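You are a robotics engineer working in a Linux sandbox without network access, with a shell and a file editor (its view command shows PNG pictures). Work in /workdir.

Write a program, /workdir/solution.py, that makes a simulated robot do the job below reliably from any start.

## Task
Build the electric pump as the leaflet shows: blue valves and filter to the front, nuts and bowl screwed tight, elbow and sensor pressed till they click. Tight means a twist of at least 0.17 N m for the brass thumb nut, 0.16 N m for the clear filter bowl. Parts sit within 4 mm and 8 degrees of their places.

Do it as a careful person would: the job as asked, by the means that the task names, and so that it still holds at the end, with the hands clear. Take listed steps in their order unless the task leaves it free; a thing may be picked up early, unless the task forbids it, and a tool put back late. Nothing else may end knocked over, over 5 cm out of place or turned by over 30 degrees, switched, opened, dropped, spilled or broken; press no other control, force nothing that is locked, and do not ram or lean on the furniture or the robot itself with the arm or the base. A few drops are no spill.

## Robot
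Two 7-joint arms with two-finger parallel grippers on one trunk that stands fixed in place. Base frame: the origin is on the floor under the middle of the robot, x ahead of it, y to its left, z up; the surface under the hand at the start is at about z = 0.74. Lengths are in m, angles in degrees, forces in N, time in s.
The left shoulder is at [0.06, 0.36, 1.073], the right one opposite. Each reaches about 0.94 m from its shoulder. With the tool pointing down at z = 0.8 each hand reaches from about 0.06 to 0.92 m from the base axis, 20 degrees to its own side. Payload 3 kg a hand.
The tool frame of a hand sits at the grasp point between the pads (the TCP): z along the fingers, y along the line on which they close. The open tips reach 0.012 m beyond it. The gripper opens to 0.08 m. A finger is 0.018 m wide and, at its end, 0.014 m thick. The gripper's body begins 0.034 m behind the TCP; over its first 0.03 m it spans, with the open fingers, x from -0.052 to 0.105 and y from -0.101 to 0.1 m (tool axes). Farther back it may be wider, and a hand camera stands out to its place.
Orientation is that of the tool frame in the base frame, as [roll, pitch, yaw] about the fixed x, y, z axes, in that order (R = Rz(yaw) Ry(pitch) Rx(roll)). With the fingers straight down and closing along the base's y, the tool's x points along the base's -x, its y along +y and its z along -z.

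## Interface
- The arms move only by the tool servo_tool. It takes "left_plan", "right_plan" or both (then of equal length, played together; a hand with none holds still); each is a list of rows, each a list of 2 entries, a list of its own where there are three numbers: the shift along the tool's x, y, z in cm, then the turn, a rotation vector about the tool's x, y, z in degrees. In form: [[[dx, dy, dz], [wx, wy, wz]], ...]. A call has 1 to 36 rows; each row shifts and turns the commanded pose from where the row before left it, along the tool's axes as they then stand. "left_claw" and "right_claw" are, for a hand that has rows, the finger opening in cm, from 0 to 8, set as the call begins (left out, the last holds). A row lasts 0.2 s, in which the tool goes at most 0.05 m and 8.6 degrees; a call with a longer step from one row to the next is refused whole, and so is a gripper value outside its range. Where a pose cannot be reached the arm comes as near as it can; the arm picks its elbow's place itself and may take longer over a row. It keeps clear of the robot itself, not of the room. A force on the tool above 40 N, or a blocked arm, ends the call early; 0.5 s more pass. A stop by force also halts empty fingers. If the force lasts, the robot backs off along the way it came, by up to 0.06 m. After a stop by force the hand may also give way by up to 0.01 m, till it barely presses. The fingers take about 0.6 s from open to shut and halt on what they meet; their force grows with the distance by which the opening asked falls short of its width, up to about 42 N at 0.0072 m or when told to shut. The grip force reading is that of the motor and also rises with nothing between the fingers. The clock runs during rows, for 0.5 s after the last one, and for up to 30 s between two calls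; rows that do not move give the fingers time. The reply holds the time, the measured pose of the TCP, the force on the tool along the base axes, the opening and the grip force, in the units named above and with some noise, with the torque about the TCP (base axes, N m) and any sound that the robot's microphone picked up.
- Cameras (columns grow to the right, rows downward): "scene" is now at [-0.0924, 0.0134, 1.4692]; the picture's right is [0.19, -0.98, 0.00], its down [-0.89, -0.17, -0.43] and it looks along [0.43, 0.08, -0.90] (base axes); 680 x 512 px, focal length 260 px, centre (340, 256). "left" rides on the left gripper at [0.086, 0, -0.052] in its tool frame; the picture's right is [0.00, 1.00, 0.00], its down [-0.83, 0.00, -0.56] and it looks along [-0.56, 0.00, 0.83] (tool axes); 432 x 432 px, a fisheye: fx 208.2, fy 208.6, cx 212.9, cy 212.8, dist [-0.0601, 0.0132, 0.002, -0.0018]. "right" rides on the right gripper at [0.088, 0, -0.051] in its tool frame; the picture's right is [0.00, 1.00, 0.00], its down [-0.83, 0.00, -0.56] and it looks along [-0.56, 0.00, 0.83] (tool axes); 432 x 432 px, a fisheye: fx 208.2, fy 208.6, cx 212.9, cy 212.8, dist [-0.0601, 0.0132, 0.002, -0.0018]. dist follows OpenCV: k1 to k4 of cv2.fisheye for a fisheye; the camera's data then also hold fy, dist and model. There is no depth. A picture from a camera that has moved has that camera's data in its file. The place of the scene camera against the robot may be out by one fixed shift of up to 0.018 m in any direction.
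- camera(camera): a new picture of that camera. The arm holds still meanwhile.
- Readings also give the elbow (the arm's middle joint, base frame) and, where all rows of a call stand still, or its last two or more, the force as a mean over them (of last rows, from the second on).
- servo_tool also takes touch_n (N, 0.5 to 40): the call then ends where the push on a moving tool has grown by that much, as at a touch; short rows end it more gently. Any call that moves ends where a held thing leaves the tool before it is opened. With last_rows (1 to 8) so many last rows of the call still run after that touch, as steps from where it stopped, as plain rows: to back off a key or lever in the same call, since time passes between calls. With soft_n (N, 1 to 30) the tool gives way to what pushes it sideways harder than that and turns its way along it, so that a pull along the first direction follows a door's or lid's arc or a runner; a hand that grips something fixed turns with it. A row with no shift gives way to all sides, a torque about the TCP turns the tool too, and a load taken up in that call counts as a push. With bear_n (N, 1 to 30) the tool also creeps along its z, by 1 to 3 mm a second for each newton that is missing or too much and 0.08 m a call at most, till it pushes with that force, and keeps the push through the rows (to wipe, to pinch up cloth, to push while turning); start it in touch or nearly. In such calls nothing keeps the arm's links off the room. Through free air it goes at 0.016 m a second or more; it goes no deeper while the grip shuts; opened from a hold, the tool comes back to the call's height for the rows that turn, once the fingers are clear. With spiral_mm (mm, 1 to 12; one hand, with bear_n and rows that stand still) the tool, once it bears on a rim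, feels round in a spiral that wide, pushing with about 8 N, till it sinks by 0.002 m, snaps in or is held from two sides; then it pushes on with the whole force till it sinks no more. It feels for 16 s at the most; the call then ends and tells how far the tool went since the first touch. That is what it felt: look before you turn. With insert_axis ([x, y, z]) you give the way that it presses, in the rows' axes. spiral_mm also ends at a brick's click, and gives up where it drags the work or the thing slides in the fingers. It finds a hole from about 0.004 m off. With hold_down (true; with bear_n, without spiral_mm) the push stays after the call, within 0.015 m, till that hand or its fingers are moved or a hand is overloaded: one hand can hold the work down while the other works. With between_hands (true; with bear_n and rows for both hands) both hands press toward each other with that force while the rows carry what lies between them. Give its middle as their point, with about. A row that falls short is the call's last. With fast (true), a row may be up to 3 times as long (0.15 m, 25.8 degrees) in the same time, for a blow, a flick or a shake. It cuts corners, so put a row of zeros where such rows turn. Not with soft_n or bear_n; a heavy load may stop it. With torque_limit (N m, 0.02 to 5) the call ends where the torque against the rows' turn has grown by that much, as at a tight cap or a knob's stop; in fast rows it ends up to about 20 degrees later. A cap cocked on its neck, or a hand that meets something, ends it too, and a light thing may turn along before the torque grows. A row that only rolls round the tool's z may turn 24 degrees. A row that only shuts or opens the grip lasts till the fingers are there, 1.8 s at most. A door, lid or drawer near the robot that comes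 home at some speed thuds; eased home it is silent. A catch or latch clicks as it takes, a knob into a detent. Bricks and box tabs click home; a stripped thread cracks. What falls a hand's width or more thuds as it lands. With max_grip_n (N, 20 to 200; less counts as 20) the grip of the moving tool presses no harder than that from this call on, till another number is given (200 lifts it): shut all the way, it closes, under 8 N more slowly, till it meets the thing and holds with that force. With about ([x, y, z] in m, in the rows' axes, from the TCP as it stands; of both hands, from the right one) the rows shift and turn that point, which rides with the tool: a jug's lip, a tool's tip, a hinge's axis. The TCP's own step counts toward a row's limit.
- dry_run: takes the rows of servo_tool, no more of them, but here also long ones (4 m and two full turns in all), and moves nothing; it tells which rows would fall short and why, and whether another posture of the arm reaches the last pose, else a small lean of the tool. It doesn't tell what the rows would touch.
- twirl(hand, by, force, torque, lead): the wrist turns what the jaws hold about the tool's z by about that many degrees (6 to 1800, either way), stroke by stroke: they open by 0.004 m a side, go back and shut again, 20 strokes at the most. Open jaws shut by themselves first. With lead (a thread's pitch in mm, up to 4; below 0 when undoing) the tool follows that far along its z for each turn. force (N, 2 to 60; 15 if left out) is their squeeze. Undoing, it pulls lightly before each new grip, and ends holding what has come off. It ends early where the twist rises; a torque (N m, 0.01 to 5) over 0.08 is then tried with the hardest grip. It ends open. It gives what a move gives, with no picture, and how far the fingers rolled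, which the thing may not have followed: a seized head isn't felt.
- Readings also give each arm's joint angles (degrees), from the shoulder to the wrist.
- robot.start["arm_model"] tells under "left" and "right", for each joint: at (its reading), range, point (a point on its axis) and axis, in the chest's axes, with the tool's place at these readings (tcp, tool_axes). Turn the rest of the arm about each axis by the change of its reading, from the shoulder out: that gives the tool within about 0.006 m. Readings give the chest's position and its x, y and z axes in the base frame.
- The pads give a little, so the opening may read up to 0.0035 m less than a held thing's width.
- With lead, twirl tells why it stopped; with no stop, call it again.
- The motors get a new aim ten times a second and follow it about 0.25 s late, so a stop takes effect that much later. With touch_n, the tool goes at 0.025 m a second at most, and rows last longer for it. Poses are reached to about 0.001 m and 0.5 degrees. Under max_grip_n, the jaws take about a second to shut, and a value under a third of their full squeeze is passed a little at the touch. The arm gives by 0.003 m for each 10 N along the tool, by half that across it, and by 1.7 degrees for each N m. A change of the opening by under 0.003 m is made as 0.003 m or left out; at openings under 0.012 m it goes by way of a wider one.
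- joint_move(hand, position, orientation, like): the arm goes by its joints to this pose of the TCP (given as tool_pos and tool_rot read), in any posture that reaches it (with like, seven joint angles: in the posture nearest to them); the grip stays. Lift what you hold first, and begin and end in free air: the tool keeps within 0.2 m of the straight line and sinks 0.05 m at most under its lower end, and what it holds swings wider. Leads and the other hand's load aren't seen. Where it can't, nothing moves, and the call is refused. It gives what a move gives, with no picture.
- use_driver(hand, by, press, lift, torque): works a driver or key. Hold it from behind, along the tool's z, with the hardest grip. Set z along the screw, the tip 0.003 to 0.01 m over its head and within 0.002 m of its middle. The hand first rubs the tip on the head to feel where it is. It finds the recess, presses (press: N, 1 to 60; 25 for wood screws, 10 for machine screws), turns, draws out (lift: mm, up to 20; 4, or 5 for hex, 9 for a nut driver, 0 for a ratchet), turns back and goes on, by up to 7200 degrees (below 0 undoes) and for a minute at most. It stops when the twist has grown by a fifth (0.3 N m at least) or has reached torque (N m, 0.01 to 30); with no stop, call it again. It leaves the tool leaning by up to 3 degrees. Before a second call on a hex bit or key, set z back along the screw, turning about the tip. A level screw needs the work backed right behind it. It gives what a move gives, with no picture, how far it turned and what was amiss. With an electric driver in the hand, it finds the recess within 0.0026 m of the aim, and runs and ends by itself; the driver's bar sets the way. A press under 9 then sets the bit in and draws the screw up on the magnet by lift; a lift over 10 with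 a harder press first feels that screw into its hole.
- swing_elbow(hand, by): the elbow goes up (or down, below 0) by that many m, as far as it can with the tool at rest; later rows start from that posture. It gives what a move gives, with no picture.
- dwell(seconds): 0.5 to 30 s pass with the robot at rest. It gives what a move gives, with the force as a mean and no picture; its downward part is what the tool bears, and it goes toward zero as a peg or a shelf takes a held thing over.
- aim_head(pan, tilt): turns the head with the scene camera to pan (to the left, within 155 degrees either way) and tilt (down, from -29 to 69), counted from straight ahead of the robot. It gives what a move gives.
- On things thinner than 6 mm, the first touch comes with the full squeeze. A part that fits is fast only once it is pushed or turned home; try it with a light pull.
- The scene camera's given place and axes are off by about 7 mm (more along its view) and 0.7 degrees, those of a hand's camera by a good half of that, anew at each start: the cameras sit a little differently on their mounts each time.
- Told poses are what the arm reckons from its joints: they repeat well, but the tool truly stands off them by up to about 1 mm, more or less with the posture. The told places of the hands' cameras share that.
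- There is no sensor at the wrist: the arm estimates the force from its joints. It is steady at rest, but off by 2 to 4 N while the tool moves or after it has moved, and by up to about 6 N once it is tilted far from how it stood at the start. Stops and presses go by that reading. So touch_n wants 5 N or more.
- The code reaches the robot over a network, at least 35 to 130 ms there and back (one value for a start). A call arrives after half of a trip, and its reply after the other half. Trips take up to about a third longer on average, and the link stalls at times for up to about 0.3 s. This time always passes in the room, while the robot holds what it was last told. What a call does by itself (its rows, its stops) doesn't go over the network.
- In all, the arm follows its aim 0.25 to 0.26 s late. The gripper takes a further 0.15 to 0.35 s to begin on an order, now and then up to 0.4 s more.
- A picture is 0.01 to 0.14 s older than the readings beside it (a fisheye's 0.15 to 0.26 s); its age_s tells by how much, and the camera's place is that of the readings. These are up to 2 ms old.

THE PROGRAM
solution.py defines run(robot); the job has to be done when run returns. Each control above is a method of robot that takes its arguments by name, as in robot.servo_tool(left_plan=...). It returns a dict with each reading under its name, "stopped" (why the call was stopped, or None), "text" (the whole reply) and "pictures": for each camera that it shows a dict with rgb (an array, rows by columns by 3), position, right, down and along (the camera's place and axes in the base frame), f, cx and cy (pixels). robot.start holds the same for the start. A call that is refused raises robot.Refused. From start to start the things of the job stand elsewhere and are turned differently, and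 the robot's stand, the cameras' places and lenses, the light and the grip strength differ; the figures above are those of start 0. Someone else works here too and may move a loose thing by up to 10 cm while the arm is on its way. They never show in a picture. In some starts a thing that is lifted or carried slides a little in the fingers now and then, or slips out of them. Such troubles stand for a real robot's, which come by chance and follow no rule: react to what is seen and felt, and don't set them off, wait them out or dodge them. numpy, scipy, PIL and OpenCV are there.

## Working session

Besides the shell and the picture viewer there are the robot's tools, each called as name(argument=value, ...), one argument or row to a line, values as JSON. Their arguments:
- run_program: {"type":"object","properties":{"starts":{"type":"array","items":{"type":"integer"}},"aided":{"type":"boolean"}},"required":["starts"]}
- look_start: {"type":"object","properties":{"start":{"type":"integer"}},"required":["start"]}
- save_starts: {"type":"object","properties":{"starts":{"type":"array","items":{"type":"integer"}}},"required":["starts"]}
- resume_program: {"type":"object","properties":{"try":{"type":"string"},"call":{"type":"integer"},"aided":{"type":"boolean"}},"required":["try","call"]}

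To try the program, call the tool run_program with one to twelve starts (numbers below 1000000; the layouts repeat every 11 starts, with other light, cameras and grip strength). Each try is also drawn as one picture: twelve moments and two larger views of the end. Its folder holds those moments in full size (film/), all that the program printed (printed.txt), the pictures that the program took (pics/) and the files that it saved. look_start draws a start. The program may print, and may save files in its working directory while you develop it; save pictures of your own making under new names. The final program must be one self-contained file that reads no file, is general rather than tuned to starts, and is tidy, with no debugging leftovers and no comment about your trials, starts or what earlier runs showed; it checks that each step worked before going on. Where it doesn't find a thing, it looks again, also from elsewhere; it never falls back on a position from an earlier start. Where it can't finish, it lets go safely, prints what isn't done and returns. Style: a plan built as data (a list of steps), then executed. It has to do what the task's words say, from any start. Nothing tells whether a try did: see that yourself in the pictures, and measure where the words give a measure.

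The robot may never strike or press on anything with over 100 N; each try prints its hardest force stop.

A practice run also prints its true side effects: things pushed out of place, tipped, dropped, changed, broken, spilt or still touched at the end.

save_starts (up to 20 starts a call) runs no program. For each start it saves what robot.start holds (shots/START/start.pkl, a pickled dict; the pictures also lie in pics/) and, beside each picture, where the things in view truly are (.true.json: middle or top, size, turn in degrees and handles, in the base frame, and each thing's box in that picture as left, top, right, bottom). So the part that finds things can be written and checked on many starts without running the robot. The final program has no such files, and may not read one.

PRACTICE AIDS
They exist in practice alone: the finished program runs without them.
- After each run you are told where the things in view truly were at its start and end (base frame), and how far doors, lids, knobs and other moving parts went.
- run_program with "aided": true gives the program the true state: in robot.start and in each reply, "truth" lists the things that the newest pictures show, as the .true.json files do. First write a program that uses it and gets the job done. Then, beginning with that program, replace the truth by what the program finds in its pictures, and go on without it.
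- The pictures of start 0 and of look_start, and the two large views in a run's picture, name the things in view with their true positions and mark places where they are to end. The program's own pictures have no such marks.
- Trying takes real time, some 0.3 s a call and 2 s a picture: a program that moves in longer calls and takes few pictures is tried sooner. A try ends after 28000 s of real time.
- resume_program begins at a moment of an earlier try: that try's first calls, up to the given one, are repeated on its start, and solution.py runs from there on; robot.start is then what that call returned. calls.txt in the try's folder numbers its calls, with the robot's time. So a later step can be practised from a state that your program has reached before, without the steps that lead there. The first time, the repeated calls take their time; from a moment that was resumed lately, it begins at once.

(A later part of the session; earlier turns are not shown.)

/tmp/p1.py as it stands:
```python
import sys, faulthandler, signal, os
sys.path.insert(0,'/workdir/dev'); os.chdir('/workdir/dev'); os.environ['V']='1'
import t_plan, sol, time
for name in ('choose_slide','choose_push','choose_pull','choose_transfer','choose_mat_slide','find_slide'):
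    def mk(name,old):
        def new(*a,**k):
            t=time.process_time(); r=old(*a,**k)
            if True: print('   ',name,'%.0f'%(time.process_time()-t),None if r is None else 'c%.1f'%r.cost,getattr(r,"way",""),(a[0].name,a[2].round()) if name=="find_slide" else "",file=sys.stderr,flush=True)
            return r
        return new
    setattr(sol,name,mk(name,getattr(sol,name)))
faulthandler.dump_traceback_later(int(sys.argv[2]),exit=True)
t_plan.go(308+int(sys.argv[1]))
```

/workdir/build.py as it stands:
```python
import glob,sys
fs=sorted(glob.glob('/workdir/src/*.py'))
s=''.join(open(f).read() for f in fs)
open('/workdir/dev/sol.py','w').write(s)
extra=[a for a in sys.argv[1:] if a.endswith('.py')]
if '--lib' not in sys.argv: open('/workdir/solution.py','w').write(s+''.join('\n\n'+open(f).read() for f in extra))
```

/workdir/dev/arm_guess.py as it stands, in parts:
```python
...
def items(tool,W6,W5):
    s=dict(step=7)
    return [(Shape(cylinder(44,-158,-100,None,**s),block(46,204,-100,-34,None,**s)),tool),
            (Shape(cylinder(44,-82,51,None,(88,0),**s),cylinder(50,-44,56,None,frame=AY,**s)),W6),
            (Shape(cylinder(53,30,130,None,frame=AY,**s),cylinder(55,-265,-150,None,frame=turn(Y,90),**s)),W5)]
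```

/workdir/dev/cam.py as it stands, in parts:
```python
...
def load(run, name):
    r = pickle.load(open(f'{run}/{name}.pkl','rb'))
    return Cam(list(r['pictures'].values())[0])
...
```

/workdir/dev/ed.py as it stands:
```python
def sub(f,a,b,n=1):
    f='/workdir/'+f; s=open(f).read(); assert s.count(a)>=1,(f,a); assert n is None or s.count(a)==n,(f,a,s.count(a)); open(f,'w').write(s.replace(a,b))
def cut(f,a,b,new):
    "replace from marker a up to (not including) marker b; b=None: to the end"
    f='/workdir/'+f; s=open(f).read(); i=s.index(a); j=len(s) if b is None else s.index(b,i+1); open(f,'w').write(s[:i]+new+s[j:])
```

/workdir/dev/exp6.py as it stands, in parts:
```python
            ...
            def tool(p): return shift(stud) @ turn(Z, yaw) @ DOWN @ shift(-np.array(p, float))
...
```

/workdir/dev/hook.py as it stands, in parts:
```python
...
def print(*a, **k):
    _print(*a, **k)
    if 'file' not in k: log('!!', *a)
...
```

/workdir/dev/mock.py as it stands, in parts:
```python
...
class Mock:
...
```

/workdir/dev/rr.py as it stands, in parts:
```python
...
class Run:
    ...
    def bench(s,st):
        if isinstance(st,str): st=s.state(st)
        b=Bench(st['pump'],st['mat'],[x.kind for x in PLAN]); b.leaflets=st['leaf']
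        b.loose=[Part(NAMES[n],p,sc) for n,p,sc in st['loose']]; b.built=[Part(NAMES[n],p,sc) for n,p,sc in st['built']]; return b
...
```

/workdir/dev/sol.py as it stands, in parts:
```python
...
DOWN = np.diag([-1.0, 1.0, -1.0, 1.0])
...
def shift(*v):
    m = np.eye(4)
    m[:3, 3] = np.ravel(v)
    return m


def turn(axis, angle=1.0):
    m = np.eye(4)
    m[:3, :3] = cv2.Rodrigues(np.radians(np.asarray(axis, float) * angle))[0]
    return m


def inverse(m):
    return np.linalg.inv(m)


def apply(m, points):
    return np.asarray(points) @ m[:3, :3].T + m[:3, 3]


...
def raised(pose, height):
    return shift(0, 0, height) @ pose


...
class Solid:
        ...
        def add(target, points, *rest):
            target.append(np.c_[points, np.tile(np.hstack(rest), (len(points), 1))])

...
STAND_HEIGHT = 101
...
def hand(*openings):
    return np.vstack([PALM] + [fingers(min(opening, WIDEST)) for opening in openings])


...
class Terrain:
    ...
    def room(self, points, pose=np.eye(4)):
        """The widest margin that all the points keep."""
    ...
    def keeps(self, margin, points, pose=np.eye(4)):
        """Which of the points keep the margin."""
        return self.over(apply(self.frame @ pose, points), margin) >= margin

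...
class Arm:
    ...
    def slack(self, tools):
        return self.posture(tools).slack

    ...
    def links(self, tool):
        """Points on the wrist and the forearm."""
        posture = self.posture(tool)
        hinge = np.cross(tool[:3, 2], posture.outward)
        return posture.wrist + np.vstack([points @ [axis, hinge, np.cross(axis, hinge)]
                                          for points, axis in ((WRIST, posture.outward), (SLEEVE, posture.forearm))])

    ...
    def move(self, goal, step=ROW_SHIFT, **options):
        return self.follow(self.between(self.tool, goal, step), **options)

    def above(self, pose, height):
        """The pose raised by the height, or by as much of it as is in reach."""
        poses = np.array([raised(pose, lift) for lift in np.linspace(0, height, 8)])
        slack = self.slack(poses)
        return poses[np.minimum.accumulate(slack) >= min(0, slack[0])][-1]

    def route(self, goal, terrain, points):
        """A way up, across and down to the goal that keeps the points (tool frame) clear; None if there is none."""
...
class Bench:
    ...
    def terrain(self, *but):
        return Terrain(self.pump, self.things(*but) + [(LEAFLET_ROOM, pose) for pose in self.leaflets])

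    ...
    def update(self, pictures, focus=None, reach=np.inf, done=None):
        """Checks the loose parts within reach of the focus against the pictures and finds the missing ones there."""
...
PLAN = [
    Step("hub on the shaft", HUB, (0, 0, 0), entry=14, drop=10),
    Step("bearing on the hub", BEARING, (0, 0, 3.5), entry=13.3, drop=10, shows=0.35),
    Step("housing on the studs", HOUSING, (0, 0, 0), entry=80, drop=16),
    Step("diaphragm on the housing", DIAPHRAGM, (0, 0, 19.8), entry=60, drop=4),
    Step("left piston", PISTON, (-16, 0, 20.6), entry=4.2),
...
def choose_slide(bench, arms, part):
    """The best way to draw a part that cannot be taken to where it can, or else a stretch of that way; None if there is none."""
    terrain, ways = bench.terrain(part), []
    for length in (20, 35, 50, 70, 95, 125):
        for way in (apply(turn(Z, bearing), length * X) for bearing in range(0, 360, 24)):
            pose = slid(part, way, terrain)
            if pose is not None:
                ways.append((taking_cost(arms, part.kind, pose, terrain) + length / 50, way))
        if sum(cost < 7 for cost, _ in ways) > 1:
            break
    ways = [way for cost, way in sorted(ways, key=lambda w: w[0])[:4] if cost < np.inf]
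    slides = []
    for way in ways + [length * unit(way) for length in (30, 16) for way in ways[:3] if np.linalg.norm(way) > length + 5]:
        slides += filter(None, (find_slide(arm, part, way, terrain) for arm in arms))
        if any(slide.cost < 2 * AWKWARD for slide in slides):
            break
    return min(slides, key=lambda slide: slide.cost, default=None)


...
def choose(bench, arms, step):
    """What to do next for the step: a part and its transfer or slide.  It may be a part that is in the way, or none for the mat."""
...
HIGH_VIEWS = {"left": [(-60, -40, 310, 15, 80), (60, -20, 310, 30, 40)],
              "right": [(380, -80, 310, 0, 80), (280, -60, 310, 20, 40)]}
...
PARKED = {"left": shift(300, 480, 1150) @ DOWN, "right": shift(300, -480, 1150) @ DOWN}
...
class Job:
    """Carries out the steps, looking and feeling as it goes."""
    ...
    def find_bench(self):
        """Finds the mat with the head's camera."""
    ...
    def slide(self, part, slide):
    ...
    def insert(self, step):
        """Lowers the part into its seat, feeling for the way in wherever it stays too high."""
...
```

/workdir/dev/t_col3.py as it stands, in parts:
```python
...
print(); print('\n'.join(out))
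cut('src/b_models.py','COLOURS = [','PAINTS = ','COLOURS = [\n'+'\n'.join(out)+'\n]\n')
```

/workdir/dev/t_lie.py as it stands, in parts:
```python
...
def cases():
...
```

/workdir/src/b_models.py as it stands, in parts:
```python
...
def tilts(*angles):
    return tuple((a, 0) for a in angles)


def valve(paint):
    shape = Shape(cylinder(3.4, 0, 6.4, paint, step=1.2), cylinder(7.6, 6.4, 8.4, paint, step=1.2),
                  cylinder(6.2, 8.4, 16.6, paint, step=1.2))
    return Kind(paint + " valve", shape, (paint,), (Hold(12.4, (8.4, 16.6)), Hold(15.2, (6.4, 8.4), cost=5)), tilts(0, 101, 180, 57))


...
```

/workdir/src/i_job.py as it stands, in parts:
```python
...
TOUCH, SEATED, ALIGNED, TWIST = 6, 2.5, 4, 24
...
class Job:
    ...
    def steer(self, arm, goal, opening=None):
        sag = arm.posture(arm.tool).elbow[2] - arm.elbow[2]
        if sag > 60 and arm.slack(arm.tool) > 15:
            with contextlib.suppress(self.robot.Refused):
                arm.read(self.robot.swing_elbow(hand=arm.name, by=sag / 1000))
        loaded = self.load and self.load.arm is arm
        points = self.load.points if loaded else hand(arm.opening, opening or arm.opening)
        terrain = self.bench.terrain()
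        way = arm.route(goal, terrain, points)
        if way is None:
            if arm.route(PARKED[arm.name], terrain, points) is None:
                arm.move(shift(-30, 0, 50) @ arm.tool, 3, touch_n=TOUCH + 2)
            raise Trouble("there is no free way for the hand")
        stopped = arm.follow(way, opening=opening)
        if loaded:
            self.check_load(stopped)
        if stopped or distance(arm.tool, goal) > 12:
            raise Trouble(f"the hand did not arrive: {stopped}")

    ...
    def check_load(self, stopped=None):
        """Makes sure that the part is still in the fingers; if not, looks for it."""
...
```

```bash
cd /workdir/dev; export OMP_NUM_THREADS=1 OPENBLAS_NUM_THREADS=1; (python3 /tmp/p1.py 2 1500 > /tmp/o2.txt 2>&1 &); cat /tmp/b.py | head -40; cat t_lie.py | head -40; cat t_det.py
```

```text
import sys; sys.path.insert(0,'/workdir/dev')
from rr import *
import mock
job=Job(mock.Mock(426)); job.find_bench(); b=job.bench; L,R=job.arms
print(L.tool,b.pump[:3,3],L.posture(L.tool), L.slack(L.tool), job.robot.start['left_joint angles'])
for x,y,h,yaw,o in HIGH_VIEWS['left']:
    goal=shift(apply(b.pump,(x,y,h-STAND_HEIGHT)))@turn(Z,yaw)@DOWN; print(goal[:3,3],L.posture(goal))
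    print([round(float(L.slack(p))) for p in L.between(L.tool,goal)])
r=Run('019_start424'); b=r.bench('s0055_review'); job=Job(mock.Mock(424)); job.bench=b; L,R=job.arms
part,m=choose(b,job.arms,PLAN[1]); print(m.start@m.grip,m.end@m.grip); a=m.start@m.grip; e=m.end@m.grip
for p in (a,e): print([round(float(R.slack(raised(p,h)))) for h in range(0,200,15)],R.posture(p).twist)
b.loose.remove(part); R.tool=raised(a,25); pts=np.vstack([hand(34),apply(inverse(m.grip),part.kind.shape.skin[:,:3])]); T=b.terrain()
print(R.route(R.above(e,32),T,pts) is None)
for p in (a,e): print([(round(apply(raised(p,h),pts)[:,2].min()-T.table),T.room(pts,raised(p,h)),T.room(R.links(raised(p,h)))) for h in range(0,200,15)])
from rr import *
import sys
def cases():
    for name,lo,hi,cnt in (('019_start421',272,290,2),('019_start418',230,290,7),('019_start427',200,290,5)):
        r=Run(name); k=0
        for f in r.tags('review'):
            n=int(f.split('/s')[-1][:4])
            if not lo<=n<=hi: continue
            st=r.state(f); b=r.bench(st); part=b.loose[st['part']]; ps=[r.pic(m) for m in st['pics']]; t=truth_of(part,ps[-1].truth)
            if not t or t['tilt']<50 or k>=cnt: continue
            k+=1; yield name,n,b,part,ps,t
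if __name__=='__main__':
  ims=[]
  for name,n,b,part,ps,t in cases():
    c=np.array(t['centre'])*1000; sc=b.screens(part.centre,part); k=part.kind; level=b.levels(c)[-1]; row=[]
    for rest in k.rests:
        rough=sorted((scan(ps,k.shape,shift(*c[:2],level)@turn(Z,dy)@p,square(5,.7),sc) for p in resting_poses(k,*rest) for dy in (0,10,20)),key=lambda r:-r[0])
        best=max((settle(ps,k,p,sc) for _,p in rough[:3]),key=lambda p:p.score)
        row.append(f'{rest[0]}: {rough[0][0]:.2f} {best.score:.2f} h{heading(best.pose[:3,2]):.0f}')
        if rest[0]==101: lie=best
    got=identify(ps,k,part.centre,b.levels(part.centre),sc)
    print(name[-3:],n,' | '.join(row),'|| got %.2f tilt %.0f h%.0f'%(got.score,angle_between(got.pose[:3,2],Z),heading(got.pose[:3,2])),(lie.centre-c).round(1),(part.centre-c).round(1),np.round(b.levels(part.centre)))
    for p in ps: ims.append(zoom(p,c,40,200,[lie.thing],text=f'{name[-3:]} {p.n}'))
  save('lv',grid(ims,8))
from util import *
import sys, time
def go(s):
    cal=pickle.load(open(f'cal/{s}.pk','rb')); T=[t for t in pickle.load(open(f'../runs/013_start{s}/T.pkl','rb')) if kind_of(t)]
    b=Bench(cal['pump'],cal['mat'],[st.kind for st in PLAN]); b.leaflets=cal['leaf']; P=survey(s); t0=time.process_time(); b.update(P); out=[]
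    for p in b.loose:
        t=min(T,key=lambda t:np.linalg.norm(np.array(t['centre'])*1000-p.centre)); e=np.linalg.norm(np.array(t['centre'])*1000-p.centre); tilt=angle_between(p.pose[:3,2],Z)
        if p.kind.two_faced: tilt=min(tilt,180-tilt); t=dict(t,tilt=min(t['tilt'],180-t['tilt']))
        if kind_of(t) is not p.kind or e>3.5 or abs(tilt-t['tilt'])>8 or t['tilt']>0: out.append(f"{p.kind.name}{'' if kind_of(t) is p.kind else '='+t['name']} e{e:.0f} tilt {tilt:.0f}/{t['tilt']} s{p.score:.2f}")
    print(s%11,'cpu %.0f'%(time.process_time()-t0),'missing',[k.name for k in b.missing()],out,flush=True)
    pickle.dump([(p.kind.name,p.pose,p.score) for p in b.loose],open(f'cal/{s}_found.pk','wb'))
if __name__=='__main__':
    import multiprocessing as mp
    with mp.Pool(2) as P: P.map(go,[308+int(a) for a in sys.argv[1:]] or range(308,319),1)
```

```bash
cd /workdir/dev; export OMP_NUM_THREADS=1 OPENBLAS_NUM_THREADS=1; cat > /tmp/b2.py <<'EOF'
import sys; sys.path.insert(0,'/workdir/dev')
from rr import *
import mock, time
for s in (426,424,418,1,2,3,5,8,9):
  try: job=Job(mock.Mock(s))
  except Exception as e: print(s,'no shots'); continue
  job.find_bench(); b=job.bench; L,R=job.arms; out=[]
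  for arm in job.arms:
    x,y,h,yaw,o=HIGH_VIEWS[arm.name][0]
    goal=shift(apply(b.pump,(x,y,h-STAND_HEIGHT)))@turn(Z,yaw)@DOWN
    for g in (goal,PARKED[arm.name]):
        w=arm.route(g,b.terrain(),hand(80)); out.append(None if w is None else len(w))
  print(s,out)
r=Run('019_start424'); b=r.bench('s0055_review'); job=Job(mock.Mock(424)); job.bench=b; L,R=job.arms
part,m=choose(b,job.arms,PLAN[1]); a=m.start@m.grip; e=m.end@m.grip; R=m.arm
b.loose.remove(part); R.tool=raised(a,25); pts=np.vstack([hand(34),apply(inverse(m.grip),part.kind.shape.skin[:,:3])]); T=b.terrain()
t=time.time(); w=R.route(R.above(e,32),T,pts); print(None if w is None else len(w),time.time()-t)
EOF
python3 /tmp/b2.py; time python3 t_lie.py; cut -c1-150 /tmp/o2.txt
```

```text
426 [None, None, 9, 12]
424 [6, 11, 6, 12]
418 no shots
1 [8, 11, 5, 12]
2 [5, 15, 7, 11]
3 [9, 13, 8, 8]
5 [5, 15, 8, 10]
8 [7, 11, 8, 12]
9 [7, 13, 8, 8]
44 0.6308388710021973
421 276 0: 0.58 0.57 h0 | 101: 0.61 0.63 h165 | 180: 0.52 0.51 h-90 | 57: 0.59 0.60 h145 || got 0.58 tilt 101 h162 [ 0.6 -0.9 -0.5] [-2.3  0.3 -9.7] [740. 748.]
421 285 0: 0.61 0.53 h143 | 101: 0.65 0.65 h163 | 180: 0.57 0.56 h-90 | 57: 0.64 0.63 h164 || got 0.56 tilt 57 h161 [0.9 0.4 0.5] [-2.3  1.3 -8.7] [740. 748.]
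418 235 0: 0.52 0.46 h0 | 101: 0.63 0.63 h72 | 180: 0.52 0.51 h-80 | 57: 0.61 0.61 h-108 || got 0.60 tilt 101 h70 [ 0.2 -0.5 -0.7] [ 2.1  1.1 -4.2] [740. 748.]
418 260 0: 0.69 0.69 h0 | 101: 0.79 0.78 h70 | 180: 0.55 0.55 h-81 | 57: 0.87 0.88 h-118 || got 0.78 tilt 57 h-123 [ 0.3  0.7 -0.7] [ 1.4  4.1 -0.9] [740. 748.]
418 265 0: 0.61 0.60 h0 | 101: 0.66 0.67 h71 | 180: 0.62 0.58 h-90 | 57: 0.63 0.62 h65 || got 0.63 tilt 101 h69 [-0.4  0.1 -0.7] [ 0.1  0.9 -0.9] [740. 748.]
418 270 0: 0.58 0.57 h0 | 101: 0.63 0.63 h75 | 180: 0.54 0.54 h-80 | 57: 0.64 0.65 h-116 || got 0.60 tilt 101 h71 [-0.3  0.1 -0.7] [0.4 2.2 0. ] [740. 748.]
418 275 0: 0.59 0.59 h0 | 101: 0.66 0.66 h71 | 180: 0.59 0.57 h-80 | 57: 0.64 0.63 h68 || got 0.62 tilt 101 h69 [-0.4 -0.  -0.7] [ 0.9  4.3 -0.9] [740. 748.]
418 280 0: 0.55 0.54 h0 | 101: 0.68 0.68 h68 | 180: 0.54 0.53 h-90 | 57: 0.60 0.59 h78 || got 0.65 tilt 101 h68 [-1.6 -2.4 -0.7] [-0.7 -0.5 -0.9] [740. 748.]
418 286 0: 0.53 0.54 h0 | 101: 0.70 0.70 h72 | 180: 0.53 0.53 h-68 | 57: 0.57 0.57 h78 || got 0.65 tilt 101 h68 [-1.1 -0.  -0.7] [-1.6 -2.4 -0.7] [748.]
427 243 0: 0.64 0.63 h0 | 101: 0.79 0.80 h-71 | 180: 0.56 0.55 h-70 | 57: 0.78 0.78 h107 || got 0.77 tilt 101 h-70 [-0.6  0.8 -0.4] [ 1.1 -3.2 -0.6] [748.]
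427 248 0: 0.67 0.65 h0 | 101: 0.67 0.66 h-73 | 180: 0.60 0.60 h-90 | 57: 0.68 0.68 h-79 || got 0.61 tilt 57 h-84 [-0.5  0.1 -0.4] [-0.6  0.8 -0.4] [748.]
427 252 0: 0.63 0.62 h0 | 101: 0.72 0.70 h-71 | 180: 0.56 0.57 h-89 | 57: 0.69 0.69 h-102 || got 0.67 tilt 101 h-69 [-0.3  0.4 -0.4] [-0.6  0.9 -0.6] [748.]
427 256 0: 0.63 0.61 h0 | 101: 0.69 0.69 h-70 | 180: 0.63 0.64 h-71 | 57: 0.66 0.68 h-83 || got 0.66 tilt 101 h-76 [-0.7  0.1 -0.4] [-0.4  0.4 -0.4] [748.]
427 272 0: 0.43 0.36 h-149 | 101: 0.59 0.58 h148 | 180: 0.49 0.49 h-80 | 57: 0.54 0.53 h159 || got 0.54 tilt 101 h147 [ 0.2 -0.4  0.6] [-0.4 -0.5  0.6] [740.]
    choose_transfer 5 c9.3  
2 hub on the shaft 6 ['hubR9(40,40)'] 
    choose_transfer 6 None  
    choose_slide 26 None  
real	0m46.892s
user	0m45.618s
sys	0m0.139s
```

```bash
cd /workdir/dev; export OMP_NUM_THREADS=1 OPENBLAS_NUM_THREADS=1; cat > /tmp/b3.py <<'EOF'
import sys,os; sys.path.insert(0,'/workdir/dev'); os.chdir('/workdir/dev')
from t_lie import *
import mock
print([(n,t['tilt']) for name,n,b,part,ps,t in cases()])
c=collections.Counter()
for d in glob.glob('/workdir/runs/01[89]_*/meta.pk'):
    seen=set()
    for m in pickle.load(open(d,'rb')).values():
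        for t in m['truth']:
            if t['tilt']>8 and t['centre'][2]<0.79: seen.add((t['name'].split()[-1],int(round(t['tilt']/4)*4)))
    c.update(seen)
print(sorted(c.items()))
job=Job(mock.Mock(426)); job.find_bench(); b=job.bench; L,R=job.arms; T=b.terrain(); pts=hand(80)
print(L.tool.round(2),b.pump[:3,3],L.slack(L.tool))
for lift in (0,30,60):
  for x in (0,16,32,56,80,120):
    p=shift(-x,0,lift)@L.tool; print(lift,x,'slack %.0f'%L.slack(p),T.room(pts,p),T.room(L.links(p)),(~T.keeps(5,L.links(p))).sum(),end=' | ')
  print()
print(apply(inverse(b.pump),L.links(L.tool)).max(0),apply(inverse(b.pump)@L.tool,pts).max(0))
EOF
python3 /tmp/b3.py
```

```text
[(276, 101), (285, 101), (235, 101), (260, 101), (265, 101), (270, 101), (275, 101), (280, 101), (286, 101), (243, 101), (248, 101), (252, 101), (256, 101), (272, 101)]
[(('bearing', 24), 1), (('hub', 32), 1), (('piston', 12), 1), (('piston', 48), 1), (('sensor', 44), 1), (('sensor', 180), 1), (('valve', 100), 4)]
[[  -1.    -0.    -0.   641.6]
 [  -0.     1.     0.   256.5]
 [   0.     0.    -1.  1078.7]
 [   0.     0.     0.     1. ]] [430. 220. 841.] 54.52247238097529
0 0 slack 55 0 0 201 | 0 16 slack 54 2 8 0 | 0 32 slack 53 14 14 0 | 0 56 slack 52 14 14 0 | 0 80 slack 52 14 14 0 | 0 120 slack 51 14 14 0 | 
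30 0 slack 59 0 0 201 | 30 16 slack 58 2 8 0 | 30 32 slack 57 14 14 0 | 30 56 slack 56 14 14 0 | 30 80 slack 56 14 14 0 | 30 120 slack 56 14 14 0 | 
60 0 slack 63 0 0 201 | 60 16 slack 62 2 8 0 | 60 32 slack 61 14 14 0 | 60 56 slack 61 14 14 0 | 60 80 slack 60 14 14 0 | 60 120 slack 60 14 14 0 | 
[ 78.9  257.45 667.16] [ 67.5 264.6 379.7]
```

```bash
cd /workdir && cat > /tmp/e4.py <<'EOF'
import sys; sys.path.insert(0,'/workdir/dev')
from ed import *
sub('src/b_models.py','tilts(0, 101, 180, 57))','tilts(0, 101, 180))')
J='src/i_job.py'
sub(J,'''        if way is None:
            if arm.route(PARKED[arm.name], terrain, points) is None:
                arm.move(shift(-30, 0, 50) @ arm.tool, 3, touch_n=TOUCH + 2)
            raise''','''        if way is None and arm.route(PARKED[arm.name], terrain, points) is None:
            self.check_load(arm.move(shift(-40, 0, 30) @ arm.tool, 3, touch_n=TOUCH + 2))
            way = arm.route(goal, terrain, points)
        if way is None:
            raise''')
EOF
python3 /tmp/e4.py && python3 build.py --lib; cd dev; export OMP_NUM_THREADS=1 OPENBLAS_NUM_THREADS=1; time python3 t_det.py 0 3 5 6 8 9; cut -c1-150 /tmp/o2.txt
```

```text
3 cpu 57 missing [] ['piston e4 tilt 0/13 s0.67', 'bowl e4 tilt 4/0 s0.66', 'blue valve e7 tilt 0/101 s0.65']
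0 cpu 68 missing [] ['piston e4 tilt 0/0 s0.85', 'sensor=white hose elbow e52 tilt 0/90 s0.64', 'blue valve e2 tilt 101/101 s0.60', 'elbow e4 tilt 90/90 s0.49']
5 cpu 58 missing [] ['hub e2 tilt 30/33 s0.66', 'filter e5 tilt 0/0 s0.64', 'bearing e2 tilt 20/24 s0.41']
6 cpu 62 missing [] ['red valve e2 tilt 101/101 s0.62']
8 cpu 63 missing [] ['red valve e2 tilt 0/101 s0.67', 'sensor=brass thumb nut e66 tilt 0/0 s0.65', 'elbow=red outlet valve e71 tilt 90/0 s0.46']
9 cpu 62 missing [] ['sensor=white hose elbow e66 tilt 0/0 s0.66', 'red valve e0 tilt 101/101 s0.59']
    choose_transfer 5 c9.3  
2 hub on the shaft 6 ['hubR9(40,40)'] 
    choose_transfer 6 None  
    choose_slide 26 None  
    find_slide 13 c29.0 [-35.   -60.62   0.  ] ('left', array([-35., -61.,   0.]))
    find_slide 13 None  ('right', array([-35., -61.,   0.]))
    find_slide 16 None  ('left', array([ -7., -70.,   0.]))
    find_slide 14 None  ('right', array([ -7., -70.,   0.]))
    find_slide 11 None  ('left', array([ -5., -50.,   0.]))
    find_slide 10 None  ('right', array([ -5., -50.,   0.]))
    find_slide 10 c24.9 [-15.   -25.98   0.  ] ('left', array([-15., -26.,   0.]))
    find_slide 8 None  ('right', array([-15., -26.,   0.]))
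    find_slide 11 None  ('left', array([ -3., -30.,   0.]))
    find_slide 9 None  ('right', array([ -3., -30.,   0.]))
    find_slide 11 None  ('left', array([ -3., -30.,   0.]))
    find_slide 9 None  ('right', array([ -3., -30.,   0.]))
    find_slide 7 c24.7 [ -8.   -13.86   0.  ] ('left', array([ -8., -14.,   0.]))
    find_slide 6 None  ('right', array([ -8., -14.,   0.]))
    find_slide 7 c26.9 [ -1.67 -15.91   0.  ] ('left', array([ -2., -16.,   0.]))
    find_slide 8 c27.9 [ -1.67 -15.91   0.  ] ('right', array([ -2., -16.,   0.]))
    find_slide 9 c26.9 [ -1.67 -15.91   0.  ] ('left', array([ -2., -16.,   0.]))
    find_slide 7 c27.9 [ -1.67 -15.91   0.  ] ('right', array([ -2., -16.,   0.]))
    choose_slide 218 c24.7 [ -8.   -13.86   0.  ] 
    choose_mat_slide 0 c0.0 [  2.56 -44.93   0.  ] 
    choose_push 219 c0.0 [  2.56 -44.93   0.  ] 
    choose_transfer 7 None  
real	4m42.010s
user	6m10.132s
sys	0m0.382s
```

```bash
cd /workdir && pkill -f p1.py; cat > /tmp/e5.py <<'EOF'
import sys; sys.path.insert(0,'/workdir/dev')
from ed import *
sub('src/h_plan.py','return min(slides, key=lambda slide: slide.cost, default=None)','return min(slides, key=lambda slide: slide.cost - np.linalg.norm(slide.way) / 10, default=None)')
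EOF
python3 /tmp/e5.py && python3 build.py dev/hook.py && python3 -m pyflakes dev/sol.py 2>&1 | head; cd dev; export OMP_NUM_THREADS=1 OPENBLAS_NUM_THREADS=1; time timeout 560 python3 t_plan.py 6 7 2>&1 | cut -c1-700
```

```text
python3.13: No module named pyflakes
/workdir/dev/sol.py:1082: UserWarning: Gimbal lock detected. Setting third angle to zero since it is not possible to uniquely determine all angles.
  return self.read(self.robot.servo_tool(**options))
7 cpu 134 t 687.6 hubR9(40,40) cpu14 beaR5(0,0) houR7(10,10) diaR5(10,10) pisL5(0,0) SLIDE piston right [20. -2.] c7 lean 3 pisL9(20,20) cpu27 plaL7(10,10) valL4(0,0) valL4(0,0) valL4(0,0) valR5(10,10) heaL3(10,10) nutL5(0,0) nutL5(0,0) filL1(0,0) bowR1(0,0) elbL1(0,0) senL3(0,0) cpu11
6 cpu 142 t 742.1 hubR3(0,0) beaR10(0,0) cpu11 houL7(10,10) diaL5(10,10) pisR5(10,10) pisR6(0,0) SLIDE valve plate left [  7. -34.] c5 lean 4 plaL6(0,0) cpu31 valL4(0,0) valL17(11,90)>[ 16. -12.] valR4(0,0) valL4(0,0) valR5(10,10) heaL2(0,0) nutL5(0,0) nutL5(0,0) filR1(0,0) bowR1(0,0) elbL1(0,0) senR3(0,0) cpu13
real	2m24.266s
user	4m34.915s
sys	0m1.732s
```

```bash
cd /workdir; tail -5 solution.py | head -3
```

```text
def _(old, picture, kind, held):
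    new = old(picture, kind, held)
    if kind in (ELBOW, SENSOR) and kind not in TWIST and INJECT and abs(G.job.bench.pump[1, 3] - 160) < 5 and G.job.load.transfer.step:
```

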